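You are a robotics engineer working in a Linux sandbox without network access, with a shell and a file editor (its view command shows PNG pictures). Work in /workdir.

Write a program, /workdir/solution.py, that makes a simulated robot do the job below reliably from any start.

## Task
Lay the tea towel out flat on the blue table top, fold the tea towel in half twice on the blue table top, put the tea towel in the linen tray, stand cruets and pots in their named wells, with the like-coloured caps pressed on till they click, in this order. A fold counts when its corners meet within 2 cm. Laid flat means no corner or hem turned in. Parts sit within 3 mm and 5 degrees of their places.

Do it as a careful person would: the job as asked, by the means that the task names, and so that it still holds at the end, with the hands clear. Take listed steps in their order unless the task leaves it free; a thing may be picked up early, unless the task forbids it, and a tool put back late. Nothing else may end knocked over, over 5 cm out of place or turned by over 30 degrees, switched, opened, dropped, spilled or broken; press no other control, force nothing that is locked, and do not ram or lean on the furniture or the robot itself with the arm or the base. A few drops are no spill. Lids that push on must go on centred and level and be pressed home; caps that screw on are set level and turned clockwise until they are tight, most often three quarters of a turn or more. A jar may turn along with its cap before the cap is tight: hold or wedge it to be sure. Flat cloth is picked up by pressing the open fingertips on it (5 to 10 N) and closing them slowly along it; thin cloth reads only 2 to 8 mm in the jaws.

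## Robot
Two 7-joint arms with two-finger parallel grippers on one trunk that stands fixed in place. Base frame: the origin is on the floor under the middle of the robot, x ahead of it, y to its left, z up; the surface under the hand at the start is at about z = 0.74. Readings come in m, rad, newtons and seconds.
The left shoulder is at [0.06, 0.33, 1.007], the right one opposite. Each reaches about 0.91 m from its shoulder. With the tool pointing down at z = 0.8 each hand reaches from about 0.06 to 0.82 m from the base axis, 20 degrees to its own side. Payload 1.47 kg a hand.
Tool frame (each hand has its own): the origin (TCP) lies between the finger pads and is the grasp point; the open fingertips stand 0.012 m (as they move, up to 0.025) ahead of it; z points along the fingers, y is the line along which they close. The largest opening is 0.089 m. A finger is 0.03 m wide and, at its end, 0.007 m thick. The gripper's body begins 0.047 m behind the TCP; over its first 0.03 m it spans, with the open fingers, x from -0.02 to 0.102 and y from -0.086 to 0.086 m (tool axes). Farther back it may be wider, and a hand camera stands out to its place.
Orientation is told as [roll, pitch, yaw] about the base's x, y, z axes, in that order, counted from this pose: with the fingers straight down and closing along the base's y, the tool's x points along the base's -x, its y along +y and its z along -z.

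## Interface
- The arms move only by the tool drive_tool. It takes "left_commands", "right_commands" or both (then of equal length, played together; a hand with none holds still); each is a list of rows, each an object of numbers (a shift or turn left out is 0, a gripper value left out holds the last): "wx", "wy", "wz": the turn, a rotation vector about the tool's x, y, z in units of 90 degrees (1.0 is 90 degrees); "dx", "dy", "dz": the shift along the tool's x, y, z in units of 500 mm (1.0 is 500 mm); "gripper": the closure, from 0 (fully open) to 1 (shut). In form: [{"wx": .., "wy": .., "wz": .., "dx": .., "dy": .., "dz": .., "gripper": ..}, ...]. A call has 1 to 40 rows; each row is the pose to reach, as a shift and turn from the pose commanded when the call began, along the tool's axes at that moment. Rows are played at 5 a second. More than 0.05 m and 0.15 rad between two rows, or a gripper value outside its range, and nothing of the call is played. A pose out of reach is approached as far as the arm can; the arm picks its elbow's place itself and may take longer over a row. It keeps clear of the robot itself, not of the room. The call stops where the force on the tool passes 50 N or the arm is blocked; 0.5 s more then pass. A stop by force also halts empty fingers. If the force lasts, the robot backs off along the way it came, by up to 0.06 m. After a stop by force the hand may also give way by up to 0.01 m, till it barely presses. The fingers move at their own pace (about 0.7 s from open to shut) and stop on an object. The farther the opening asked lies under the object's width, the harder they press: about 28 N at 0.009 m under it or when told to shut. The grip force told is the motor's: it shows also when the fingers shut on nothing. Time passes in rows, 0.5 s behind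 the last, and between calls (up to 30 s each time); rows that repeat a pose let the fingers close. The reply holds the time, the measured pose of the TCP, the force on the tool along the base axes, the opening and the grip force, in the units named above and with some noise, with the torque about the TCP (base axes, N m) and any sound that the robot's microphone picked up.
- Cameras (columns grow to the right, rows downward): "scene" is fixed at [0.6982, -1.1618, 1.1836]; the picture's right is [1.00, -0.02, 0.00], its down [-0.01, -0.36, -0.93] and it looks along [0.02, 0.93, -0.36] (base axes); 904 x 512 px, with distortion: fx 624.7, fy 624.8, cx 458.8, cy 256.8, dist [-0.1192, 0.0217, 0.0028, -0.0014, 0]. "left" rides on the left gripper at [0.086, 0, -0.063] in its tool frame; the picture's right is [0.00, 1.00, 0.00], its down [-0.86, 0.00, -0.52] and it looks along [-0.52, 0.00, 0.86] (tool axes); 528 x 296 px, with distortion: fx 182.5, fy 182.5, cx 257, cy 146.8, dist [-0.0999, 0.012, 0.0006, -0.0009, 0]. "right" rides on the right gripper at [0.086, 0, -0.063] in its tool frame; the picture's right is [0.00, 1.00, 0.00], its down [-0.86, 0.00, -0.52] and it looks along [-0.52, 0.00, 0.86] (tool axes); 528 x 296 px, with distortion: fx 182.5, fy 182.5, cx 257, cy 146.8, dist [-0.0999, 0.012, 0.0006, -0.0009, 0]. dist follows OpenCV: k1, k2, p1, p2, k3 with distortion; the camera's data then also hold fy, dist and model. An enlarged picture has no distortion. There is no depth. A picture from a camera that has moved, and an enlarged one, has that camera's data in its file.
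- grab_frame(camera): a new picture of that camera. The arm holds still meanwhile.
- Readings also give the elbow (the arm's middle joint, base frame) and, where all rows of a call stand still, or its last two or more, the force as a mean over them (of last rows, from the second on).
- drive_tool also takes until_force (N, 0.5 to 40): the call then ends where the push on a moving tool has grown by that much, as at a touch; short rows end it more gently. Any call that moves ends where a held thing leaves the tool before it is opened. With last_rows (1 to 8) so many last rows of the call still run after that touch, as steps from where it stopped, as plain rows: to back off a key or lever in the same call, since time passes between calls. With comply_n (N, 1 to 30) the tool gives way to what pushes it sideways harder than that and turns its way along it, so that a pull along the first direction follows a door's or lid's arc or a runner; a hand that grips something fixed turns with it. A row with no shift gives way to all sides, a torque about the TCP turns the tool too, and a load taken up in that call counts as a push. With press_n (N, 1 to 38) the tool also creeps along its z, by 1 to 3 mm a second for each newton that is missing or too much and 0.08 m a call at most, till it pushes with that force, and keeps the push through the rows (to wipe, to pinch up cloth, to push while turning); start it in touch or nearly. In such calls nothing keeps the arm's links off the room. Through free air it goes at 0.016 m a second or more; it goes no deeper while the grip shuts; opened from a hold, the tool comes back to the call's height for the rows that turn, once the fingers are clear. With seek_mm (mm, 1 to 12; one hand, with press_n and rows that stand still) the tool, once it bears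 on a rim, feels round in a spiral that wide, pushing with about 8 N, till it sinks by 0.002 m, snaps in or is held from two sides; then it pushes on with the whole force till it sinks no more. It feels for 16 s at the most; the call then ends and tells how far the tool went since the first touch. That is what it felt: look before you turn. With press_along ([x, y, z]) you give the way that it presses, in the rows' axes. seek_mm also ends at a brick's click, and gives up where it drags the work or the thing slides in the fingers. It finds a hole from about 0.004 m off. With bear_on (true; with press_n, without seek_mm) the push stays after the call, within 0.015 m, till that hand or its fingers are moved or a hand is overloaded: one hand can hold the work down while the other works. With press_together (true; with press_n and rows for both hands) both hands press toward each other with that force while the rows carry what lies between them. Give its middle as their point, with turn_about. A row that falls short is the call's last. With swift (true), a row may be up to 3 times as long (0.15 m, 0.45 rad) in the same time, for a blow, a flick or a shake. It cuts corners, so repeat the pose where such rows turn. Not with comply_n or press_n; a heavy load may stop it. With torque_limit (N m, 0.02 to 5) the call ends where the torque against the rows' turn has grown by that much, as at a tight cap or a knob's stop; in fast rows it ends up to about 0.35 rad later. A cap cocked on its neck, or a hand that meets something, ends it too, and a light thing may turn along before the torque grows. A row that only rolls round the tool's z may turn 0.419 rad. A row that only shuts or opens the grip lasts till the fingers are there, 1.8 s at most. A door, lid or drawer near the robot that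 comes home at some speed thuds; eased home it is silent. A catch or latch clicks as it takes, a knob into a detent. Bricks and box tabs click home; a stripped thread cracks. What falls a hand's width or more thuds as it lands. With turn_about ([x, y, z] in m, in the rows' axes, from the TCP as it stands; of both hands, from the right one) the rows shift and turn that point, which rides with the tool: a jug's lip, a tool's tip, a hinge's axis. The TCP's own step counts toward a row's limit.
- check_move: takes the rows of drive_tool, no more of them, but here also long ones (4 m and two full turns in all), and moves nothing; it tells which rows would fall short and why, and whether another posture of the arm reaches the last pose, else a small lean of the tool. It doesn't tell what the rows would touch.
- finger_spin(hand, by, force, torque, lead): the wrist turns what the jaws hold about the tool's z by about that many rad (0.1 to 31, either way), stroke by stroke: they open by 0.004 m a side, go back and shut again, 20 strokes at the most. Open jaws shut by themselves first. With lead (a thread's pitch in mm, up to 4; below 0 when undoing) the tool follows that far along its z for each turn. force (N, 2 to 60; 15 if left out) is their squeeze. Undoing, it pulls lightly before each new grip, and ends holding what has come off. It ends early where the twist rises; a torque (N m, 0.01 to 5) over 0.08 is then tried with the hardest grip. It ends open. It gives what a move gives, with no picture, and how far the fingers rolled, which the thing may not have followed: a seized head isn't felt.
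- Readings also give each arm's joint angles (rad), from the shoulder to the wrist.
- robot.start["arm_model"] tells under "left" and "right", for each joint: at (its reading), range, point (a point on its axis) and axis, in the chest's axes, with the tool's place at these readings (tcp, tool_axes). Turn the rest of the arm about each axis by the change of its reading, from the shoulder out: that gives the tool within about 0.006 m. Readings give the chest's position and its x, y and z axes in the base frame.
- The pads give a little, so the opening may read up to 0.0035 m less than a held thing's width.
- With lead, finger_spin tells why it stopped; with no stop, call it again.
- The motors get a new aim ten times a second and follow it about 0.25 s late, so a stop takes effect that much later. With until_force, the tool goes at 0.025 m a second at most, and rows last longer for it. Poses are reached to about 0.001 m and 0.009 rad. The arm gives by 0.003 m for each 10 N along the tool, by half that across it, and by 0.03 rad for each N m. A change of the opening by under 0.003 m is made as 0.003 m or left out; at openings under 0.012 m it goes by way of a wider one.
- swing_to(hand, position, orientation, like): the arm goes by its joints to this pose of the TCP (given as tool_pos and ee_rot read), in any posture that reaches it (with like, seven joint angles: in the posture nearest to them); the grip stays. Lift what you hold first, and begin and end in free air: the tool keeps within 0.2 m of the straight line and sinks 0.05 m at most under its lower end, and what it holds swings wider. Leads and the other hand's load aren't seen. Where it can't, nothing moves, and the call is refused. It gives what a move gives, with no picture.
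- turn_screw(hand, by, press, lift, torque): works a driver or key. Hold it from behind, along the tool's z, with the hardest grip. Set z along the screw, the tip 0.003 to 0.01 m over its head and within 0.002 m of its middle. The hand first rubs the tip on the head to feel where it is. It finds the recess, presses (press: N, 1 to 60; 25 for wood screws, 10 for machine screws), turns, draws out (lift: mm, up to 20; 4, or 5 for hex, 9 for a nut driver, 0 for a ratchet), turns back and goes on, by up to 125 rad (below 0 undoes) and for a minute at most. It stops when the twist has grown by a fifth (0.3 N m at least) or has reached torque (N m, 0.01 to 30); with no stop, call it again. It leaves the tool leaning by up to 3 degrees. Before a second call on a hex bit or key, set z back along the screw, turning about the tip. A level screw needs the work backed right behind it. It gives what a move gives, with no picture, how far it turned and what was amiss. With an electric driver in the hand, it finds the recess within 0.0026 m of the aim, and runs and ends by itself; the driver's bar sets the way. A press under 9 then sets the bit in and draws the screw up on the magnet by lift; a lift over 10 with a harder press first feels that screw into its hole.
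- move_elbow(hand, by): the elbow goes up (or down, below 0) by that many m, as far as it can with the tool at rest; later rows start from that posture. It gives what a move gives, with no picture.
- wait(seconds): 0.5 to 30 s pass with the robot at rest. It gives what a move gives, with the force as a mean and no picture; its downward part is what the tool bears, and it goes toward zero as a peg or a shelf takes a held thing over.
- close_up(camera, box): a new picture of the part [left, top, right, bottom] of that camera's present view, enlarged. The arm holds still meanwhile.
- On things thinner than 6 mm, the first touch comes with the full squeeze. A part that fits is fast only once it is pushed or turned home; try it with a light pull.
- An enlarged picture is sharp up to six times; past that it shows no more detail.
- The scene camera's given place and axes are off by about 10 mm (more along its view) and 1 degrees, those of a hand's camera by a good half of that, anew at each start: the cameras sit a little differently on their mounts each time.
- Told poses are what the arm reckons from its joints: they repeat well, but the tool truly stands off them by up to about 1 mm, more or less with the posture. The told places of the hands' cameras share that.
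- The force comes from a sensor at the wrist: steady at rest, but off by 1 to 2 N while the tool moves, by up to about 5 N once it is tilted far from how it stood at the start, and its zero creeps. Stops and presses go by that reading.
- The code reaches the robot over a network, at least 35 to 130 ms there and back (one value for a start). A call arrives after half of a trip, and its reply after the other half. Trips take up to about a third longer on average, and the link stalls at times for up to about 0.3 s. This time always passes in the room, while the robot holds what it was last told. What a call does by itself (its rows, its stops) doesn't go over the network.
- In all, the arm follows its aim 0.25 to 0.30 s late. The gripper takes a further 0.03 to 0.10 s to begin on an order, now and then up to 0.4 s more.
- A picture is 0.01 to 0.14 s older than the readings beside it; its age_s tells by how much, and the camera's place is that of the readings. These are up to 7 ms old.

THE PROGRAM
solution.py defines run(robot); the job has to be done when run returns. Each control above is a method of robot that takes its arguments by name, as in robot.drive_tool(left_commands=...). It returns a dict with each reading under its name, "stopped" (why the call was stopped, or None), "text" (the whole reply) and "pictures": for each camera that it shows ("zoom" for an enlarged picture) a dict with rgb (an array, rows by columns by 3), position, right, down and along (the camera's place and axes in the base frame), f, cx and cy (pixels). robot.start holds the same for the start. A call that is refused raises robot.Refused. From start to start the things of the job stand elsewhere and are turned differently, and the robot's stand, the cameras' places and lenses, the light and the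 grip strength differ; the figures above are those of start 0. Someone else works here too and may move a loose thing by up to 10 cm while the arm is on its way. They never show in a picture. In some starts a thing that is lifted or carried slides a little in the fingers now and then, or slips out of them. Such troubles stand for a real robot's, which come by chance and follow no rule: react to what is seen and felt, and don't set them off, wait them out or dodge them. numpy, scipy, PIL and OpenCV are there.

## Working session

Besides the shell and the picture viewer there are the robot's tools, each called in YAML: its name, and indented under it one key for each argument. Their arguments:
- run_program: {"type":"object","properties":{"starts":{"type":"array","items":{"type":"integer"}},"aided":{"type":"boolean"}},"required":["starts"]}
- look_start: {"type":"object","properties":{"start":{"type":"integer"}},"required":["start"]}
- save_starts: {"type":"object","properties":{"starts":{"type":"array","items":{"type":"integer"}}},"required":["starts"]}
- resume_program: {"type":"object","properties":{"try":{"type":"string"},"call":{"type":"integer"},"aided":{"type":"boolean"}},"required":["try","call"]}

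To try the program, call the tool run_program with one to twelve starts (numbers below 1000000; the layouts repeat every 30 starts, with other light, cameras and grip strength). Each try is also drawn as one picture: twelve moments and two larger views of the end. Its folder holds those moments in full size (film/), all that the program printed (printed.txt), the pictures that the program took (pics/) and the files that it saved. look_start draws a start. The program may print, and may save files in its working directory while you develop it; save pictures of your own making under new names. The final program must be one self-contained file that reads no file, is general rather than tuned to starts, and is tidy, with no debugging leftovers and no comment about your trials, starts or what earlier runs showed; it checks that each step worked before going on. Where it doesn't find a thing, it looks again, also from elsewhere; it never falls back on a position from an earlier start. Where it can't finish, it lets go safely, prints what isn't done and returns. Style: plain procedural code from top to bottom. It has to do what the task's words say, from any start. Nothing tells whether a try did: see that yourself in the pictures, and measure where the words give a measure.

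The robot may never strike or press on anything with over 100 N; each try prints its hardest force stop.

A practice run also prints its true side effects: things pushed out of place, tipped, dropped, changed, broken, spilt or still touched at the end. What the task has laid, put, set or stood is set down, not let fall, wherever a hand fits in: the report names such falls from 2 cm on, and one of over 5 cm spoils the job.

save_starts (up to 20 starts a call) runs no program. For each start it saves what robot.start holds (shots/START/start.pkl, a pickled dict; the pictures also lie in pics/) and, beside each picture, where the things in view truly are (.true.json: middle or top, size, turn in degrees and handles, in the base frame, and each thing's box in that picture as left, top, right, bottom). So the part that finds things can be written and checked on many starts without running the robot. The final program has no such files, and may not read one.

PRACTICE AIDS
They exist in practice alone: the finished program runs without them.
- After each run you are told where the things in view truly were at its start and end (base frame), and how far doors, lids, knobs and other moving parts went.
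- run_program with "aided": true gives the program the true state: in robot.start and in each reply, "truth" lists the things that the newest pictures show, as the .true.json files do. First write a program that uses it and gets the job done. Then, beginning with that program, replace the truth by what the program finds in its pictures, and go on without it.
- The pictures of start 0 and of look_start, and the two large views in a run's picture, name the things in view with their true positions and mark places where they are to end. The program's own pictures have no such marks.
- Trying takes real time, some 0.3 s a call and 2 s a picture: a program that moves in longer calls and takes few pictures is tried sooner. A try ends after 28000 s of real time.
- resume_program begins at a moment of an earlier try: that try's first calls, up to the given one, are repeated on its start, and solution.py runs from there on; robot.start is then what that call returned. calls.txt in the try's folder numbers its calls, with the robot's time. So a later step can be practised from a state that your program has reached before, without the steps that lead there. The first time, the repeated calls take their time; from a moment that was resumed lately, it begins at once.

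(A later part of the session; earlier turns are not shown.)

```bash
cd /workdir; cat src/40_cloth.py | sed -n 1,260p
```

```text
# ---------------------------------------------------------------- the towel: seeing it

TOWEL_LENGTH, TOWEL_WIDTH = 0.477, 0.317
CLOTH_CELL = 0.0015


def bay(along, across, height=0.0):
    """A point of the place kept for the towel, counted from the middle of its near hem."""
    return spot(state["bay"], along, across, height)


def in_bay(points):
    return local(points, state["bay"])


def towel_outline(picture, centre, radius):
    """The outline of the red and cream cloth on the table, as points in their order round it."""
    colours, seen, grid = flatten(picture, tints(picture), centre, radius, CLOTH_CELL, 0.002)
    red, blue, light = np.moveaxis(colours, -1, 0)
    cloth = seen & (red - blue > 0.25) & (red > 0.1) & (blue < -0.1) & (blue > -0.36 - 0.1 * np.maximum(red - 0.5, 0))
    cloth &= (light > -0.75) | (red > 0.3)
    cloth &= on_table(grid, 0.002) & (clear_of(grid, state["stand"], STAND_SIZE) > 0.004)
    checks = cloth & (red > 0.65)
    labels, count = ndimage.label(tidy(cloth, 2))
    shares = ndimage.sum(checks, labels, range(1, count + 1))
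    if count == 0 or shares.max() < 100:
        raise Trouble("the towel is not in view")
    mask = (labels == 1 + np.argmax(shares)).astype(np.uint8)
    contour = max(cv2.findContours(mask, cv2.RETR_EXTERNAL, cv2.CHAIN_APPROX_NONE)[0], key=len)[:, 0]
    show(picture, centre, radius, contour)  #dev
    return grid[contour[:, 1], contour[:, 0]]


def see_towel(hand, centre, radius, height, azimuth=None):
    fly({hand: view_pose(hand, centre, height, azimuth)})
    return towel_outline(enlargement(hand, ring(centre, radius)), centre, radius + 0.1)


def corner_toward(outline, azimuth):
    """The outline's farthest point in a direction, the way it points, and its flaw, which is under 1 for a flat, square corner."""
    index = int(np.argmax(outline @ heading(azimuth)))
    tip, sides = outline[index], []
    for way in (1, -1):
        walk = np.roll(outline, -index, axis=0)[::way]
        reach = np.linalg.norm(walk - tip, axis=1)
        sides.append(walk[np.argmax(reach > min(0.012, reach.max() / 4)):np.argmax(reach >= min(0.06, reach.max())) + 1])
    ways = np.array([unit(side[-1] - side[0]) for side in sides])
    normals = ways[:, ::-1] * [-1, 1]
    offsets = [side @ normal for side, normal in zip(sides, normals)]
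    apex = np.linalg.lstsq(normals, [offset.mean() for offset in offsets], rcond=None)[0]
    flaw = max(abs(ways[0] @ ways[1] + 0.02) / 0.13, max(map(np.ptp, offsets)) / 0.0045,
               np.linalg.norm(outline - apex, axis=1).min() / 0.0065)
    print("CORNER", tip, round(bearing(-ways.sum(axis=0))), round(math.degrees(math.acos(np.clip(ways[0] @ ways[1], -1, 1)))), round(1000 * max(map(np.ptp, offsets)), 1), round(1000 * np.linalg.norm(outline - apex, axis=1).min(), 1), round(flaw, 2))  #dev
    return tip, bearing(-ways.sum(axis=0)), flaw


def quad_of(outline):
    """Near left, near right, far right and far left corner of the straight sides that best fit an outline."""
    yaw = state["bay"][1] + wrap(cv2.minAreaRect(outline.astype(np.float32))[2] - state["bay"][1], 90)
    rough = [outline[np.argmax(outline @ heading(yaw + angle))] for angle in (135, -135, -45, 45)]
    lines = []
    for a, b in zip(rough, np.roll(rough, -1, axis=0)):
        along, off = local(outline, (a, bearing(b - a))).T
        side = outline[(np.abs(along / (distance(a, b) + 1e-6) - 0.5) < 0.45) & (np.abs(off) < 0.04)]
        if len(side) < 20:
            raise Trouble("the towel does not lie square")
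        lines.append(cv2.fitLine(side.astype(np.float32), cv2.DIST_L1, 0, 1e-4, 1e-3).ravel())
    return np.array([one[2:] + one[:2] * np.linalg.lstsq(np.stack([one[:2], -two[:2]], axis=1), two[2:] - one[2:], rcond=None)[0][0]
                     for one, two in zip(np.roll(lines, 1, axis=0), lines)])


def place_of(quad):
    """The middle and heading of a quadrilateral, and its size along and across that heading."""
    along, across = quad[2] + quad[3] - quad[0] - quad[1], quad[0] + quad[3] - quad[1] - quad[2]
    return (quad.mean(axis=0), bearing(along + [across[1], -across[0]])), np.linalg.norm([along, across], axis=1) / 2


def confirm(outline, size, excess, slack, failure):
    """Make sure that no side of an outline is `excess` longer than that of a rectangle, and that it keeps within `slack` of it."""
    place, measured = place_of(quad_of(outline))
    if (measured[0] > measured[1]) != (size[0] > size[1]):
        place, measured = (place[0], place[1] + 90), measured[::-1]
    points = local(outline, place)
    sides = np.array([[np.ptp(points[way * points[:, 1 - axis] > measured[1 - axis] / 2 - 0.05, axis]) for axis in (0, 1)] for way in (1, -1)])
    gaps = np.linalg.norm(outline[:, None] - rectangle(place[0], size, place[1]), axis=-1).min(axis=0)
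    print("FIT", np.round(measured * 1000), np.round(sides.T.ravel() * 1000), np.round(gaps * 1000), np.round(np.percentile(clear_of(outline, place, size), [0, 100]) * 1000)); mismatch()  #dev
    if np.any(sides > np.add(size, excess)) or max(*gaps, *np.abs(clear_of(outline, place, size))) > slack:
        raise Trouble(failure)


def measure_front(picture, aside):
    """Correct the place of the table's front edge by a picture from overhead."""
    front = state["table"][0][0]
    colours, seen, grid = flatten(picture, tints(picture), (front, aside), 0.25, CLOTH_CELL)
    strip = np.abs(grid[:, 0, 0] - front) < 0.025
    top = (seen & (np.abs(colours[..., 1] - colours[..., 0]) < 0.2) & (colours[..., 2] > -0.5))[strip]
    depths = top.sum(axis=0)[top[:5].all(axis=0) & seen[strip].all(axis=0)]
    if len(depths) > 20:
        state["table"][0][0] = grid[strip, 0, 0].max() - (np.median(depths) - 0.5) * CLOTH_CELL
    print("FRONT", len(depths), state["table"][0][0])  #dev


def look_down_on(centre, radius):
    """The towel's outline from overhead, with the left hand out of the picture."""
    for hand in HANDS:
        rest(hand)
    fly({"right": view_pose("right", centre, 1.4 * radius, 80)}, gap=FULL_GAP)
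    picture = enlargement("right", ring(centre, radius))
    DEV.setdefault("shots", []).append(dict(picture, truth=DEV["truth"], tag="top", blue=state["blue"], bay=state["bay"], table=state["table"], mount=state["mount"], n=DEV["n"]))  #dev
    print("LOOK", np.round(in_bay(np.array(towel()["own_corners"])) * 1000).astype(int).tolist(), towel()["lies_open"])  #dev
    measure_front(picture, centre[1])
    return towel_outline(picture, centre, radius + 0.1)


# ---------------------------------------------------------------- the towel: handling it

def holds_cloth(hand):
    return 0.0009 < gap_of(hand) < 0.02


def check_holds(*hands):
    for hand in hands:
        if not holds_cloth(hand):
            raise Trouble(f"the {hand} hand has lost the towel")


def squeeze(hands, gap, lift=0.0):
    """Ask for an opening, in rows that stir the hand a little so that they do not wait for the fingers."""
    play({hand: [(raised(pose_of(hand), lift + 0.0001 * (1 + i % 2)), gap if i or not lift else None) for i in range(4)]
          for hand in hands})


def touch_pose(hand, point, azimuth, height=0.0):
    """The pose with both fingertips equally high over a point of the table or the tray."""
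    pose = tip_pose(hand, above(point, floor_at(point) + height), azimuth, level=True)
    return raised(pose, 0.015 * abs(pose[1][2, 0]))


def straight_down(hands):
    """The way down in the axes of these tools, which stand with level fingertips."""
    return unit(-sum(pose_of(hand)[1][2] * [1, 0, 1] for hand in hands)).tolist()


def pinch(grasps, gap, force):
    """Gather the cloth between the fingertips, each hand at its (point, azimuth); gives the hands that missed."""
    if not all(on_table(point, 0.01) for point, _ in grasps.values()):
        raise Trouble("the towel is not on the table")
    fly({hand: touch_pose(hand, *grasp, 0.05) for hand, grasp in grasps.items()}, gap=gap)
    poses = {hand: touch_pose(hand, *grasp, 0.003) for hand, grasp in grasps.items()}
    travel({hand: [pose] for hand, pose in poses.items()}, step=0.025)
    shares = [0] * 3 + list(np.linspace(0, 1, round(gap / 0.005) + 1)[1:]) + [1] * 2
    for _ in range(3):
        reply = play({hand: [((np.append(position[:2], pose_of(hand)[0][2]) + 0.0001 * (1 + i % 2) * axes[:, 0], axes),
                              gap + share * (0.002 - gap)) for i, share in enumerate(shares)] for hand, (position, axes) in poses.items()},
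                     press_n=force, press_along=straight_down(grasps))
        if not reply["stopped"]:
            break
        shares = [share for share in shares if share == 1 or gap + share * (0.002 - gap) < min(map(gap_of, grasps))]
    print("TORQUE", [(state["reading"][hand + "_ft_torque"], np.round((pose_of(hand)[0] - poses[hand][0]) * 1000, 1)) for hand in grasps])  #dev
    squeeze(list(grasps), 0.0, 0.003)
    set_gap(list(grasps), 0.0)
    return [hand for hand in grasps if not holds_cloth(hand)]


def let_go(hands, height=SAFE_HEIGHT):
    set_gap(hands, 0.05)
    rise(hands, height)


def open_ahead(hands, drift, gap):
    """Let go while drifting on, so that the finger on the cloth's side does not push it back."""
    play({hand: [((pose_of(hand)[0] + share * np.append(drift, 0), pose_of(hand)[1]), gap) for share in (0.01, 0.3, 0.6, 0.8, 1)]
          for hand in hands})
    rise(hands, 0.2)


def corner_grasp(hand, corner, gap):
    """The point and azimuth for taking a corner with the jaws closing along one of its hems."""
    azimuth = wrap(corner[1] - 45 * SIDE[hand])
    point = corner[0] - 0.018 * heading(azimuth) - (0.005 + gap / 2) * heading(azimuth + 90 * SIDE[hand])
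    return point, azimuth if abs(azimuth) < 140 else wrap(azimuth + 180)


def within_reach(hand, corner):
    pose = touch_pose(hand, *corner_grasp(hand, corner, 0.05))
    return not too_far(hand, pose, 0.62) and room_for(pose[0] + hand_points(0.05) @ pose[1].T, []) > 0.002


def pinch_corners(corners, gap=0.04):
    """Take hold of a corner with each of these hands; gives the hands that missed."""
    missed = pinch({hand: corner_grasp(hand, corner, gap) for hand, corner in corners.items()}, gap, 5)
    if missed:
        let_go(missed)
    return missed


def take_corner(hand, centre, azimuths, gap, flaw=np.inf):
    """Take the first corner in reach of those that lie farthest in these directions; false if its flaw is too great."""
    for attempt in range(4):
        outline = see_towel(hand, centre, 0.22, 0.34)
        corner = max((corner_toward(outline, azimuth) for azimuth in azimuths), key=lambda corner: within_reach(hand, corner))
        if corner[2] > flaw:
            return False
        if not pinch_corners({hand: corner}, gap + 0.006 * attempt):
            return True
        centre = corner[0]
    raise Trouble("the towel's corner could not be pinched")


def pull_taut(longest):
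    """Move the hands apart till the cloth between them pulls; gives its length, or 0 where a hand has lost it."""
    line = tip_of("left") - tip_of("right")
    slack = longest - np.linalg.norm(line)
    if slack > 0:
        travel({hand: [(pose_of(hand)[0] + SIDE[hand] * unit(line) * slack / 2, pose_of(hand)[1])] for hand in HANDS}, until_force=2.0)
    print("span", np.linalg.norm(tip_of("left") - tip_of("right")), [gap_of(hand) for hand in HANDS])  #dev
    return np.linalg.norm(tip_of("left") - tip_of("right")) * all(map(holds_cloth, HANDS))


def trail(span, stations, azimuths=None, place=None, **options):
    """Lead both hands, `span` apart across the bay, through stations (along, height)."""
    carry({hand: [(spot(place or state["bay"], along, SIDE[hand] * span / 2, height), azimuths[hand] if azimuths else azimuth_of(hand))
                  for along, height in stations] for hand in HANDS}, **options)
    check_holds(*HANDS)


def along_bay(ahead):
    """How far along the bay its middle line is this far ahead of the robot."""
    return (ahead - state["bay"][0][0]) / heading(state["bay"][1])[0]


def hook(hand):
    """Where the hand holds the towel up for the other one."""
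    return np.array([0.52, 0.09 * SIDE[hand], 1.52])


def pointing(toward, tilt):
    """Tool axes with the fingers raised toward an azimuth and the camera underneath."""
    return lean(tilt, toward) @ attitude(toward + 180)


def side_view(hand, point, offset):
    """The pose from which the camera looks level at a point, from `offset` degrees off the arm's own direction."""
    toward = -90 * SIDE[hand]
    axes = pointing(toward + offset / 2, 90 - CAMERA_PITCH)
    return point - 0.28 * np.append(heading(toward + offset), 0) - axes @ CAMERA_IN_TOOL, axes


def hanging_cloth(picture):
    """Where a level view shows the towel's stripes against the walls, and where their dark red crossings."""
    colours = log_colours(picture["rgb"])
    colours -= np.median(colours[90:190, 140:380].reshape(-1, 3), axis=0)
    red, blue = colours[..., 0], colours[..., 1]
    reddish = (red > 0.07) & (blue > -0.07 - 0.1 * red) & (blue < 0.2)
    stripes = tidy(reddish & (red + 0.7 * blue > 0.13), 1)
    labels, count = ndimage.label(cv2.dilate(stripes.astype(np.uint8), disc(5)))
    stripes &= ndimage.maximum(np.indices(labels.shape)[0], labels, range(count + 1))[labels] > 140
    stripes = ndimage.binary_dilation(stripes, iterations=14, mask=reddish & (red + 0.7 * blue > 0.08))
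    return cv2.dilate(cv2.morphologyEx(stripes.astype(np.uint8), cv2.MORPH_CLOSE, disc(12)), disc(2)), stripes & (red > 0.55)
```

```bash
cd /workdir; cat src/40_cloth.py | sed -n 260,490p; cat src/80_dev.py; cat t/flatq.py; cat ed.py
```

```text
def lowest_point(pictures, plumb):
    """The lowest point near a plumb line that is cloth in all the pictures, or None.

    A pale corner hardly shows against the wall, so it is taken to reach a little lower than its stripes."""
    steps = np.arange(-0.15, 0.151, 0.004)
    points = np.stack(np.meshgrid(plumb[0] + steps, plumb[1] + steps, np.arange(0.9, 1.36, 0.004)), axis=-1).reshape(-1, 3)
    masks = [hanging_cloth(picture) for picture in pictures]
    for picture, (cloth, _) in zip(pictures, masks):
        pixels = np.round(project(picture, points)).astype(int)
        seen = np.all((pixels >= 0) & (pixels < cloth.shape[::-1]), axis=1)
        points = points[seen][cloth[pixels[seen, 1], pixels[seen, 0]] > 0]
    if len(points) < 50:
        return None
    low = np.sort(points[:, 2])[3]
    tip = np.append(np.median(points[points[:, 2] < low + 0.015, :2], axis=0), low)
    for picture, (_, crossings) in zip(pictures, masks):
        if np.any(np.linalg.norm(np.argwhere(crossings)[:, ::-1] - project(picture, tip), axis=1) < 6):
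            return tip
    return tip - [0, 0, 0.016]


def find_lowest_corner(holder):
    """Look at the hanging towel from the side, lower it to a handy height and look again."""
    hand, plumb = OTHER[holder], hook(holder)

    def look(point, offsets):
        pictures = []
        for offset in offsets:
            travel({hand: [side_view(hand, point, offset * SIDE[hand])]})
            pictures.append(snapshot(hand))
        DEV.setdefault("shots", []).extend(dict(p, truth=DEV["truth"], plumb=plumb) for p in pictures)  #dev
        return lowest_point(pictures, plumb)

    corner = look(np.append(plumb[:2], 1.14), (-32, 16))
    corner = np.append(plumb[:2], 1.3) if corner is None else corner
    if corner[2] > 1.05:
        carry({holder: [(plumb - [0, 0, corner[2] - 1.02], azimuth_of(holder))]})
    corner = look(np.array([np.clip(corner[0], 0.47, 0.54), np.clip(corner[1], plumb[1] - 0.03, plumb[1] + 0.03), 1.035]), (18, -7, -33))
    if corner is None or corner[2] > tip_of(holder)[2] - 0.17:
        raise Trouble("the towel does not hang free")
    true = min(next(t for t in DEV["truth"] if t["name"] == "tea towel")["own_corners"], key=lambda c: c[2])  #dev
    print("LOW", corner - true, "true", np.array(true) - plumb)  #dev
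    return corner


def take_lowest_corner(holder, depth):
    """Hang the towel from one hand and take this much of its lowest corner with the other; gives the length between them, or 0."""
    taker = OTHER[holder]
    spin = {hand: 90 * SIDE[hand] for hand in HANDS}
    carry({holder: [(above(tip_of(holder), max(0.2, tip_of(holder)[2] - TABLE_Z)), azimuth_of(holder)), (hook(holder), spin[holder])],
           taker: [(np.array([0.45, 0.28 * SIDE[taker], 1.15]), spin[taker])]})
    check_holds(holder)
    corner = find_lowest_corner(holder)
    axes = pointing(-spin[taker], 85)
    grasp = corner + depth * UP
    travel({taker: [(grasp - 0.11 * axes[:, 2], axes), (grasp, axes)]}, gap=FULL_GAP)
    squeeze([taker], 0.0042)
    set_gap([taker], 0)
    if not holds_cloth(taker):
        set_gap([taker], FULL_GAP)
        travel({taker: [(grasp - 0.11 * axes[:, 2], axes)]})
        return 0.0
    length = np.linalg.norm(tip_of("left") - tip_of("right"))
    travel({hand: [tip_pose(hand, bay(0.15, SIDE[hand] * (length - 0.01) / 2, 0.45), spin[hand])] for hand in HANDS})
    return pull_taut(0.62)


def hang_from(holder, span):
    """Leave the towel hanging from just one of the hands."""
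    loose = OTHER[holder]
    if span:
        carry({holder: [(hook(holder), 90 * SIDE[holder])],
               loose: [(hook(holder) + [0, 0.45 * span * SIDE[loose], -0.7 * span], 90 * SIDE[loose])]})
    set_gap([loose], FULL_GAP)


def take_opposite_corners(holder, keep=False):
    """Take the lowest corner, and pass the towel on by it unless the holder is to keep it, till a diagonal is held."""
    misses = 0
    for _ in range(6):
        span = take_lowest_corner(holder, 0.016 + 0.008 * misses)
        if span > (0.48 if keep else 0.51):
            return span
        misses = 0 if span else misses + 1
        if holds_cloth(OTHER[holder]) and not keep:
            holder = OTHER[holder]
        check_holds(holder)
        hang_from(holder, span)
    raise Trouble("the towel's opposite corners were not found")


def take_free_corners(span):
    """Lay the two corners that hang from a held diagonal on the table, and take these in turn; gives the hands that hold."""
    trail(span - 0.025, [(0.0, 0.33), (0.2, 0.17), (0.3, 0.11)], step=0.035)
    trail(0.3, [(0.35, 0.04)])
    let_go(HANDS, 0.2)
    outline = see_towel("right", bay(0.15, 0), 0.26, 0.38, 0)
    corners = {hand: corner_toward(outline, state["bay"][1] + 150 * SIDE[hand]) for hand in HANDS}
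    corners = {hand: corner for hand, corner in corners.items() if corner[2] < 1.6 and abs(wrap(corner[1] - 170 * SIDE[hand])) < 45}
    if len(corners) == 2 and corners["left"][0][1] - corners["right"][0][1] < 0.17:
        del corners["left" if state["bay"][0][1] > 0 else "right"]
    if list(corners) == ["left"]:
        rest("right")
    missed = pinch_corners(corners) if corners else []
    return [hand for hand in corners if hand not in missed]


def take_short_side(holders):
    """From a diagonal with a cleanly held end, lay the free corners down and take that end's neighbour with the other hand."""
    yaw = state["bay"][1]
    keeper = max(holders, key=lambda hand: -SIDE[hand] * state["bay"][0][1])
    changer, side = OTHER[keeper], SIDE[keeper]
    for attempt in range(3):
        azimuths = {hand: yaw + (45 if hand in holders else 90) * SIDE[hand] for hand in HANDS}
        span = 0.0
        if len(holders) == 2:
            trail(0.44, [(0.15, 0.45)], azimuths)
            span = pull_taut(0.6)
            if span < 0.48:
                hang_from(keeper, span)
        if span < 0.48:
            span = take_opposite_corners(keeper, keep=True)
        trail(span - 0.025, [(0.38, 0.33), (0.18, 0.17), (0.08, 0.11)], azimuths, step=0.035)
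        carry({changer: [(bay(0.12, -0.16 * side, 0.04), azimuths[changer])]})
        let_go([changer], 0.2)
        if take_corner(changer, bay(0.24, 0.08 * side), [yaw + 30 * side], 0.04, 1.8 + 0.5 * attempt):
            return
        holders = [keeper]
    raise Trouble("the towel's next corner does not lie free")


def unpinch(span, along):
    """Land each corner moving inward, so that its flap trails outward, then wipe the pinches out with opening jaws."""
    def pose(hand, outward, height):
        return touch_pose(hand, bay(along, SIDE[hand] * (span / 2 + outward)), state["bay"][1], height)

    landing = ((0.01, 0.016), (-0.004, 0.007), (-0.02, 0.003))
    travel({"left": [pose("left", 0.02, 0.03)] + [pose("left", *station) for station in landing],
            "right": [pose("right", outward, 0.03) for outward in (-0.02, -0.01, 0.004, 0.02)]}, step=0.01)
    travel({"right": [pose("right", *station) for station in landing]}, step=0.01)
    peek(bay(along, 0), 60)  #dev
    wipe = [(-0.02, None)] * 4 + [(outward, None) for outward in np.linspace(-0.015, 0.003, 4)]
    wipe += [(0.003 + gap / 2, gap) for gap in np.linspace(0.008, 0.044, 8)] + [(0.025, 0.044)]
    play({hand: [(pose(hand, outward, 0.003 + 0.0001 * (i % 2)), gap) for i, (outward, gap) in enumerate(wipe)] for hand in HANDS},
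         press_n=3, press_along=straight_down(HANDS))
    peek(bay(along, 0), 60)  #dev
    rise(HANDS, 0.2)


def lay_out():
    """Hang the towel by its short side before the table and draw it over the edge into the bay."""
    azimuths = {hand: state["bay"][1] for hand in HANDS}
    trail(0.21, [(0.1, 0.52)], azimuths)
    span = pull_taut(0.32) - 0.006
    if not 0.19 < span < 0.29:
        raise Trouble("the hands do not hold a short side of the towel")
    edge = along_bay(state["table"][0][0])
    trail(span, [(edge - 0.06, 0.52), (edge - 0.06, 0.36)], azimuths)
    trail(span, [(0.15, 0.2), (0.37, 0.06), (0.425, 0.035)], azimuths, step=0.03)
    unpinch(span, 0.44)


def put_down():
    """Lay whatever the hands hold of the towel in the bay, and clear them away."""
    holders = [hand for hand in HANDS if holds_cloth(hand)]
    for hand in sorted(HANDS, key=lambda hand: -tip_of(hand)[2]):
        if hand not in holders:
            set_gap([hand], FULL_GAP)
            rest(hand)
    if holders:
        apart = min(0.11, np.linalg.norm(tip_of(holders[0]) - tip_of(holders[-1])) / 2)
        stations = (0.1, 0.56), (min(0.33, along_bay(0.7)), 0.04)
        carry({hand: [(above(tip_of(hand), max(0.3, tip_of(hand)[2] - TABLE_Z)), azimuth_of(hand))]
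               + [(bay(along, apart * SIDE[hand], height), azimuth_of(hand)) for along, height in stations]
               for hand in holders})
        let_go(holders)
    for hand in holders:
        rest(hand)


def find_towel():
    """The towel's outline, wherever on the table or in the tray it lies."""
    for hand, centre in (("right", bay(0.2, 0)), ("left", state["tray"][0] - [0, 0.1]), ("right", bay(0.2, -0.25))):
        rest(OTHER[hand])
        try:
            return see_towel(hand, centre, 0.3, 0.45)
        except Trouble:
            continue
    raise Trouble("the towel is not to be seen")


def draw_into_bay(outline):
    """Pinch the towel well inside its outline and clear of the tray's rim, and lay it in the bay."""
    points = table_points(0.01, 0.03)
    depths = [cv2.pointPolygonTest(outline.astype(np.float32), tuple(point), True) for point in points]
    point = points[np.argmax(np.minimum(depths, np.abs(clear_of(points, state["tray"], TRAY_SIZE)) - 0.04))]
    hand = "left" if point[1] > 0 else "right"
    rest(OTHER[hand])
    pinch({hand: (point, 0)}, 0.05, 8)
    put_down()


def regain_towel():
    """Lay the towel down, and bring it back if it lies far out, over an edge or against something; gives its outline."""
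    put_down()
    for _ in range(4):
        outline = find_towel()
        room = min(clear_of(outline, state["tray"], TRAY_SIZE).min(), clear_of(outline, state["stand"], STAND_SIZE).min() - 0.007)
        if on_table(outline, 0.012).all() and room > 0 and outline[:, 0].min() < 0.62:
            break
        draw_into_bay(outline)
    return outline


def spread_towel(hand, outline):
    """Take the towel as it lies and lay it out in the bay."""
    rest(OTHER[hand])
    take_corner(hand, outline.mean(axis=0), [azimuth * SIDE[hand] for azimuth in (120, 150, 180, 90)], 0.05)
    holders = take_free_corners(take_opposite_corners(hand))
    if not holders:
        raise Trouble("no corner of the towel lies free")
    take_short_side(holders)
    lay_out()


import time, builtins, pickle
DEV = {"t0": time.time(), "n": 0, "log": None, "k": 0}
np.set_printoptions(precision=3, suppress=True, linewidth=200)
def print(*a):
    if DEV["log"] is None: DEV["log"] = open("log.txt", "w")
    builtins.print(*a, file=DEV["log"], flush=True)
IDS = {(0.54, 0.03, 1.03): 0, (0.44, 0.16, 1.02): 1, (0.46, 0.05, 0.99): 2, (0.38, 0.07, 1.06): 3, (0.46, 0.02, 1.06): 4, (0.45, 0.09, 0.99): 5, (0.46, 0.2, 0.99): 6, (0.45, 0.11, 0.99): 7, (0.36, 0.14, 1.09): 8, (0.5, 0.08, 0.98): 9, (0.51, 0.1, 1.03): 10, (0.38, 0.07, 1.09): 11, (0.39, 0.03, 1.08): 12, (0.44, 0.14, 1.06): 13, (0.44, 0.15, 1.02): 14, (0.46, -0.0, 1.01): 15, (0.39, 0.05, 1.06): 16, (0.39, 0.06, 1.07): 17, (0.46, 0.07, 1.03): 18, (0.39, 0.05, 1.08): 19, (0.49, 0.1, 1.01): 20, (0.44, 0.14, 0.99): 21, (0.58, 0.22, 0.99): 22, (0.44, 0.16, 1.03): 23, (0.39, 0.03, 1.05): 24, (0.39, 0.05, 1.09): 25, (0.49, 0.1, 1.04): 26, (0.46, 0.04, 0.99): 27, (0.45, 0.09, 1.03): 28, (0.46, 0.02, 1.05): 29}
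class Spy:
    def __init__(self, robot):
        self.robot = robot; self.start = robot.start; self.Refused = robot.Refused
        DEV["all"] = {t["name"] + "_top" * ("top" in t): t for t in robot.start.get("truth", [])}; DEV["truth"] = list(DEV["all"].values())
        if "left_tool_pos" in robot.start:
            DEV["id"] = min(IDS.items(), key=lambda kv: np.linalg.norm(np.array(kv[0]) - robot.start["left_tool_pos"]))[1]
    def __getattr__(self, name):
        def go(**kw):
            import inspect
            who = [f.function for f in inspect.stack()[1:7] if f.function not in ("call", "play", "travel", "carry", "go", "run", "<module>")][:2]
            r = getattr(self.robot, name)(**kw); DEV["n"] += 1
            o = "%d %s" % (DEV["n"], "<".join(who))
            if "left_tool_pos" in r:
                o += " t%.0f/%.0f" % (r["t"], time.time() - DEV["t0"])
                for h in HANDS:
                    if h + "_commands" in kw or kw.get("hand") == h:
                        o += " %s%s F%s g%.1f/%.0f" % (h[0].upper(), np.round(np.array(r[h + "_tool_pos"]) * 1000).astype(int).tolist(), np.round(r[h + "_force"]).astype(int).tolist(), r[h + "_finger_gap"] * 1000, r[h + "_grip_force"])
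                        if DEV.get("joints") or (h == "left" and r["left_elbow"][1] > 0.36): o += " E%s J%s" % (np.round(np.array(r[h + "_elbow"]) * 1000).astype(int).tolist(), np.round(np.degrees(r[h + "_joint angles"])).astype(int).tolist())
                if r["stopped"]: o += " STOP " + r["stopped"][:90]
                for l in r["text"].split("\n"):
                    if "out of reach" in l or "heard" in l: o += " !!" + l[:170]
                for t in r.get("truth") or []:
                    if t["name"] == "tea towel" and "bay" in state and DEV.get("cloth"):
                        c = np.array(t["own_corners"]); c = np.c_[in_bay(c), c[:, 2] - TABLE_Z]
                        o += " C%s o%.2f" % (np.round(c * 1000).astype(int).tolist(), t["lies_open"])
                print(o.replace(", ", ","))
            if r.get("truth"):
                DEV["all"].update({t["name"] + "_top" * ("top" in t): t for t in r["truth"]}); DEV["truth"] = list(DEV["all"].values())
            return r
        return go
def peek(at=None, w=200):
    if "scene" not in state["robot"].start["pictures"]: return state["robot"].grab_frame(camera="scene")
    pic = dict(state["robot"].start["pictures"]["scene"], hand="scene"); state["mount"]["scene"] = np.zeros(6)
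    u = project(pic, above(bay(0.2, 0) if at is None else at, 0))
    x, y = int(np.clip(u[0] - w, 0, 903 - 2 * w)), int(np.clip(u[1] - w * 0.9, 0, 511 - w * 1.13))
    state["robot"].close_up(camera="scene", box=[x, y, x + 2 * w, int(y + w * 1.13)])
def show(picture, centre, radius, contour):
    im = flatten(picture, picture["rgb"], centre, radius, CLOTH_CELL, 0.002)[0][..., ::-1].copy()
    im[contour[:, 1], contour[:, 0]] = (0, 255, 0)
    for t in DEV.get("truth", []):
        if t["name"] == "tea towel":
            for i, c in enumerate(t["own_corners"]):
                p = (int((centre[1] + radius - c[1]) / CLOTH_CELL), int((centre[0] + radius - c[0]) / CLOTH_CELL))
                cv2.circle(im, p, 3, (0, 255, 255), 1); cv2.putText(im, str(i), p, 0, 0.5, (0, 255, 255))
    cv2.imwrite("o%03d.png" % DEV["n"], im)
def miss(name, place):
    t = DEV["all"].get(name.replace(" cap", " cruet cap"))
    return None if t is None else np.round((place[:2] - np.array(t["centre"][:2])) * 1000, 1)
def report(tag):
    print("TRUTH", tag, " ".join("%s%s/%s" % (n[:3], np.round(np.array(t["centre"]) * 1000).astype(int).tolist(), t.get("tilt")) for n, t in DEV["all"].items() if "cruet" in n or "pot" in n).replace(", ", ","))
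def towel():
    return next(t for t in DEV["truth"] if t["name"] == "tea towel")
def mismatch():
    c = np.array(towel()["own_corners"])[:, :2]
    print("MATCH", [np.round((in_bay(c[i]) - in_bay(c[j])) * 1000).astype(int).tolist() for i, j in ((0, 3), (1, 2))], "max", round(1000 * max(distance(a, b) for a in c for b in c)))
def dev_start(robot):
    robot = Spy(robot); DEV["shots"] = []; DEV["top"] = 0; DEV["limit"] = 2400; DEV["noitems"] = 0
    return robot
def dev_end():
    report("end"); mismatch()
    pickle.dump(DEV.get("shots"), open("shots.pkl", "wb"))
import sys,glob,pickle,numpy as np,re,builtins
sys.path.insert(0,'t')
from ld import load
m=load('10','20','30','35','40'); m.print=lambda *a:0; m.mismatch=lambda:0
rows=[]
for f in sorted(glob.glob('runs/063*/shots.pkl')+glob.glob('runs/057*/shots.pkl')+glob.glob('runs/056*/shots.pkl')):
    log=open(f.replace('shots.pkl','log.txt')).read()
    st=re.search(r"^STATE (.*)",log,re.M)
    if not st: continue
    S=eval(st.group(1),{'array':lambda x,dtype=None:np.array(x),'np':np,'float32':np.float32}); m.state.update(S)
    for p in pickle.load(open(f,'rb')):
        if p.get('tag')!='top': continue
        t=next(t for t in p['truth'] if t['name']=='tea towel')
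        if t['lies_open']<0.8: continue
        m.state.update(blue=p['blue'],bay=p['bay'],table=p['table'],mount=p['mount'])
        try: o=m.towel_outline(p,m.bay(0.24,0),0.43); q=m.quad_of(o)
        except Exception as e: print(f,e); continue
        c=np.array(t['own_corners']); place,size=m.place_of(q)
        gaps=np.linalg.norm(o[:,None]-m.rectangle(place[0],(m.TOWEL_LENGTH,m.TOWEL_WIDTH),place[1]),axis=-1).min(axis=0)
        qg=np.linalg.norm(o[:,None]-q,axis=-1).min(axis=0)
        fl=[m.corner_toward(o,place[1]+a)[2] for a in (135,-135,-45,45)]
        tc=np.array([c[np.argmin(np.linalg.norm(c[:,:2]-k,axis=1))] for k in q])
        td=np.linalg.norm(tc[:,:2]-q,axis=1); dev=np.abs(m.clear_of(o,place,(m.TOWEL_LENGTH,m.TOWEL_WIDTH))).max()
        I=lambda x:np.round(np.array(x)*1000).astype(int)
        rows.append((gaps.max(),f[5:16],p['n'],'gaps',I(gaps),'dev',I(dev),'quad',I(qg),'flaw',np.round(fl,1),'true',I(td),'z',I(tc[:,2]-.74),t['lies_open']))
for r in sorted(rows,key=lambda r:r[0]):
    if r[0]<0.04: print(*r[1:])
def sub(path, old, new, count=1):
    t=open(path).read()
    assert t.count(old)>=1, (path, old)
    if count==1: assert t.count(old)==1, (path, old, t.count(old))
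    open(path,'w').write(t.replace(old,new))
```

```bash
cd /workdir; timeout 500 python3 t/flatq.py; cat t/f2c.py; cat src/94_probe.py; cat build.py
```

```text
063_start64 130 gaps [ 8 10  9 10] dev 8 quad [2 4 6 3] flaw [0.8 0.9 0.6 0.7] true [2 7 5 2] z [3 1 1 1] 0.99
063_start78 190 gaps [11  6  9  8] dev 10 quad [2 3 4 4] flaw [0.6 0.6 0.9 0.7] true [ 6  3  4 10] z [3 7 3 1] 0.97
063_start66 158 gaps [10 11  7 11] dev 10 quad [4 4 3 3] flaw [0.9 0.7 0.9 0.8] true [5 2 3 2] z [1 3 1 1] 0.97
063_start60 143 gaps [10  7 11  7] dev 9 quad [3 2 4 2] flaw [0.7 1.  1.5 0.5] true [1 7 3 2] z [1 4 1 1] 0.98
057_start16 364 gaps [ 4 10  9 12] dev 12 quad [6 3 2 1] flaw [0.7 0.6 1.1 0.9] true [2 1 1 3] z [1 1 1 3] 0.97
063_start62 125 gaps [ 8  9  9 12] dev 10 quad [1 7 5 2] flaw [0.6 0.8 0.7 1.1] true [ 5  5  4 11] z [9 1 1 1] 0.98
063_start78 380 gaps [ 6  7  4 12] dev 11 quad [1 5 1 8] flaw [0.7 0.5 0.7 0.8] true [ 2  3  5 13] z [7 2 7 1] 0.99
063_start65 167 gaps [11  8 13  6] dev 10 quad [3 5 7 2] flaw [0.6 0.9 1.  0.6] true [5 1 3 4] z [1 1 1 1] 0.99
057_start15 415 gaps [12  9 13  5] dev 11 quad [7 4 3 1] flaw [1.  1.  0.9 0.9] true [1 1 7 6] z [1 1 1 1] 0.99
056_start13 173 gaps [ 7 11 13 13] dev 13 quad [5 5 4 0] flaw [0.9 0.7 1.2 1.1] true [2 2 2 3] z [1 1 1 5] 0.97
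056_start20 163 gaps [ 7  8 13 10] dev 10 quad [4 5 4 4] flaw [0.7 0.7 1.2 1. ] true [4 1 4 3] z [1 1 1 1] 0.99
057_start26 171 gaps [ 8  5 13 10] dev 16 quad [3 4 4 1] flaw [0.4 1.1 1.5 1.1] true [3 2 8 3] z [3 4 1 1] 0.98
063_start67 278 gaps [ 9 13  6 13] dev 13 quad [8 2 4 3] flaw [0.8 0.9 0.7 0.7] true [5 2 2 2] z [2 6 1 1] 0.98
063_start69 166 gaps [11  5 13  8] dev 12 quad [2 4 6 2] flaw [0.4 0.8 0.9 0.4] true [1 4 3 2] z [5 7 1 1] 0.98
056_start26 325 gaps [ 9  7 13 14] dev 14 quad [6 3 1 4] flaw [0.6 0.6 1.5 1.6] true [4 2 5 8] z [1 1 1 1] 0.98
063_start63 167 gaps [12  7 14  8] dev 11 quad [4 3 7 3] flaw [0.4 0.7 1.3 0.7] true [3 8 4 4] z [1 4 1 1] 0.99
057_start20 198 gaps [ 6  5 14  7] dev 12 quad [3 5 5 3] flaw [0.7 0.9 1.6 0.9] true [6 4 4 0] z [5 1 1 1] 0.97
057_start12 203 gaps [ 9  6 15  6] dev 14 quad [4 4 7 3] flaw [0.6 0.8 1.2 0.8] true [ 7  5  7 10] z [1 4 1 1] 0.99
056_start7/ 187 gaps [ 7 13  9 16] dev 15 quad [6 7 2 3] flaw [0.9 1.3 1.3 1.7] true [ 5  3  4 12] z [3 1 1 9] 0.98
057_start12 359 gaps [10  8 16  6] dev 13 quad [3 8 4 3] flaw [0.6 0.9 0.7 1.1] true [ 7  9  2 11] z [1 1 1 4] 0.98
057_start19 183 gaps [ 4  6 16  5] dev 15 quad [1 8 7 2] flaw [0.3 0.9 1.2 0.9] true [4 5 2 5] z [8 3 1 1] 0.98
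056_start16 164 gaps [12  5 16  8] dev 22 quad [4 7 5 1] flaw [0.7 0.5 1.2 3.3] true [1 2 2 3] z [1 1 1 1] 0.98
057_start19 381 gaps [ 7  8 16  8] dev 14 quad [5 8 8 1] flaw [0.4 0.6 1.2 0.8] true [6 5 3 4] z [1 5 1 1] 0.97
057_start14 137 gaps [ 5 12  8 17] dev 14 quad [4 7 1 3] flaw [0.6 0.9 0.9 2. ] true [3 5 7 8] z [4 2 1 2] 0.98
056_start15 197 gaps [ 9  5 17  8] dev 15 quad [4 4 5 1] flaw [0.4 1.  1.3 1.1] true [2 2 5 5] z [1 3 1 1] 0.97
057_start15 204 gaps [ 9  6 17  5] dev 12 quad [4 3 8 1] flaw [0.5 1.  1.1 1.1] true [3 2 4 6] z [1 4 1 1] 0.99
057_start14 313 gaps [ 6 10 11 17] dev 17 quad [8 3 2 2] flaw [0.7 1.  1.  1.3] true [5 6 4 2] z [1 1 1 1] 0.97
063_start61 111 gaps [10 14 12 17] dev 14 quad [4 5 7 2] flaw [0.9 0.7 1.2 0.7] true [ 2  3  4 10] z [2 6 2 1] 0.98
056_start12 426 gaps [13  9 18 13] dev 17 quad [7 5 3 0] flaw [0.9 0.6 1.3 1.8] true [ 7  4  7 11] z [1 1 1 3] 0.97
057_start16 165 gaps [13  8 18 13] dev 17 quad [ 8 10  7  4] flaw [0.6 1.  0.9 1.4] true [7 3 5 2] z [1 1 2 1] 0.98
057_start26 334 gaps [ 8  9 19 12] dev 20 quad [ 4 10  8  2] flaw [1.1 1.2 1.2 1.4] true [3 1 7 6] z [6 2 1 1] 0.96
056_start14 162 gaps [ 3 11 10 20] dev 16 quad [3 6 2 8] flaw [0.7 1.  0.9 1.7] true [3 5 5 7] z [6 1 1 1] 0.99
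063_start68 295 gaps [21 10 12 16] dev 17 quad [16  7  6  0] flaw [1.8 0.6 0.7 1.2] true [25  4  4 17] z [20  1  2  5] 0.96
056_start17 168 gaps [ 9  8 21 12] dev 20 quad [1 6 3 3] flaw [0.4 0.7 1.5 1. ] true [ 1  7 16  7] z [5 3 1 1] 0.98
057_start17 170 gaps [11  6 21  7] dev 18 quad [4 6 8 4] flaw [1.  0.8 1.3 0.8] true [3 4 9 3] z [3 2 2 1] 0.99
056_start12 214 gaps [11  9 22 22] dev 29 quad [5 5 5 5] flaw [0.5 1.1 1.5 2.7] true [ 7  6 12  0] z [1 8 1 1] 0.96
057_start18 374 gaps [ 9  7 20 26] dev 30 quad [ 5 10  3  8] flaw [0.6 0.8 0.8 1. ] true [ 7  2  2 33] z [6 1 2 1] 0.94
057_start29 215 gaps [ 9  5 26 20] dev 24 quad [4 7 3 1] flaw [0.5 0.9 1.7 1.4] true [7 6 7 4] z [1 4 1 1] 0.94
057_start13 212 gaps [ 7 10 27 18] dev 31 quad [7 6 7 5] flaw [0.9 1.2 1.1 0.9] true [ 3  2 23  1] z [1 1 1 1] 0.95
057_start7/ 311 gaps [ 8 16 18 29] dev 25 quad [ 9  8  6 12] flaw [0.9 0.7 2.2 1. ] true [ 7  3  8 19] z [1 1 1 1] 0.95
057_start13 296 gaps [ 9 15 16 29] dev 34 quad [11  3  4 10] flaw [0.4 0.7 1.6 2.1] true [ 9  3 15 16] z [2 1 1 1] 0.95
057_start18 192 gaps [10 10 31 12] dev 36 quad [ 5 18  5  2] flaw [0.5 0.6 1.  0.9] true [2 7 5 4] z [1 4 3 1] 0.96
057_start18 277 gaps [ 9  8 16 32] dev 32 quad [ 6  7  1 17] flaw [1.  0.7 1.3 1.9] true [ 3  1  4 44] z [1 1 1 1] 0.96
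056_start26 242 gaps [ 5  7 21 32] dev 35 quad [ 4  5  3 15] flaw [0.3 1.1 1.3 1.4] true [ 4  3  7 18] z [1 8 1 5] 0.95
056_start20 287 gaps [ 8  7 23 33] dev 37 quad [ 8  8  3 12] flaw [0.8 0.6 1.2 2.1] true [ 3  4  5 12] z [1 1 1 3] 0.95
import sys,re
run=sys.argv[1]
for s in sys.argv[2].split(','):
    print('==',s); on=False
    for l in open(f'runs/{run}_start{s}/log.txt'):
        if l.startswith('STAGE fold2'): on=True
        if l.startswith('STAGE items') or l.startswith('Beginning'): on=False
        if not on: continue
        if re.match(r'(GRIP|OVERHANG|AIM|FAR|FIT|STAGE)',l): print(l.strip()[:120])
        m=re.match(r'(\d+) (\S+) .*? C(\[\[.*\]\])',l)
        if m and re.search(sys.argv[3],m.group(2)): print(m.group(1),m.group(2)[:22],m.group(3))
        if l.startswith('LOOK'): print(l.strip().replace(', ',','))


def run(robot):
    state.update(robot=Spy(robot), reading=robot.start, mount={hand: np.zeros(6) for hand in HANDS}, things={}, heap=[], wells=None, done=[], taken=None)
    DEV["joints"] = 1
    g = globals(); g["check_holds"] = lambda *a: 0; g["peek"] = lambda *a: 0
    P2 = [0.1, -0.33, 1.1, 2.9, 0, 0.22, 2.7]; P3 = [-0.3, -0.2, 1.3, 2.8, -0.3, 0.25, 2.8]
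    A = (0, -0.013, -0.025, -0.038, -0.063, -0.09); B = (0, -0.025, -0.05, -0.078, -0.108)
    front, like, gain, ms = {6: (.281, P2, 100, A), 8: (.281, P3, 100, A), 21: (.281, P2, 200, A), 2: (.331, P2, 100, B), 4: (.331, P3, 100, B),
                       5: (.231, P2, 200, (0, -0.008, -0.018, -0.035)), 0: (.381, P2, 100, (0, -0.05, -0.1))}[DEV["id"]]
    g["SCOOP_POSTURE"] = like
    state["table"] = (np.array([front, -.5]), np.array([front + .7, .5]))
    for middle in ms:
        print("CASE", middle)
        try:
            rest("right"); rest("left")
            scoop({hand: (middle + SIDE[hand] * HEM_SPAN / 2, 90 * SIDE[hand]) for hand in HANDS}, gain * middle)
            travel({hand: [hem_pose(hand, spot((np.array([front, middle]), 0), along, SIDE[hand] * HEM_SPAN / 2, height), 90 * SIDE[hand], gain * middle)
                       for along, height in [(0.07, 0.083), (0.14, 0.13), (0.21, 0.13), (0.28, 0.13)]] for hand in HANDS}, step=0.025)
        except (Trouble, robot.Refused) as e:
            print("TROUBLE", e)
import sys,re
# usage: build.py [final] parts...
a=sys.argv[1:]; final=a[0]=='final'
if final: a=a[1:]
import glob
t=''.join(open(glob.glob(f'/workdir/src/{p}*.py')[0]).read() for p in a)
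if final: t=''.join(l for l in t.splitlines(True) if not l.rstrip().endswith('#dev'))
compile(t,'solution.py','exec'); open('/workdir/solution.py','w').write(t); print(len(t.splitlines()),'lines')
```

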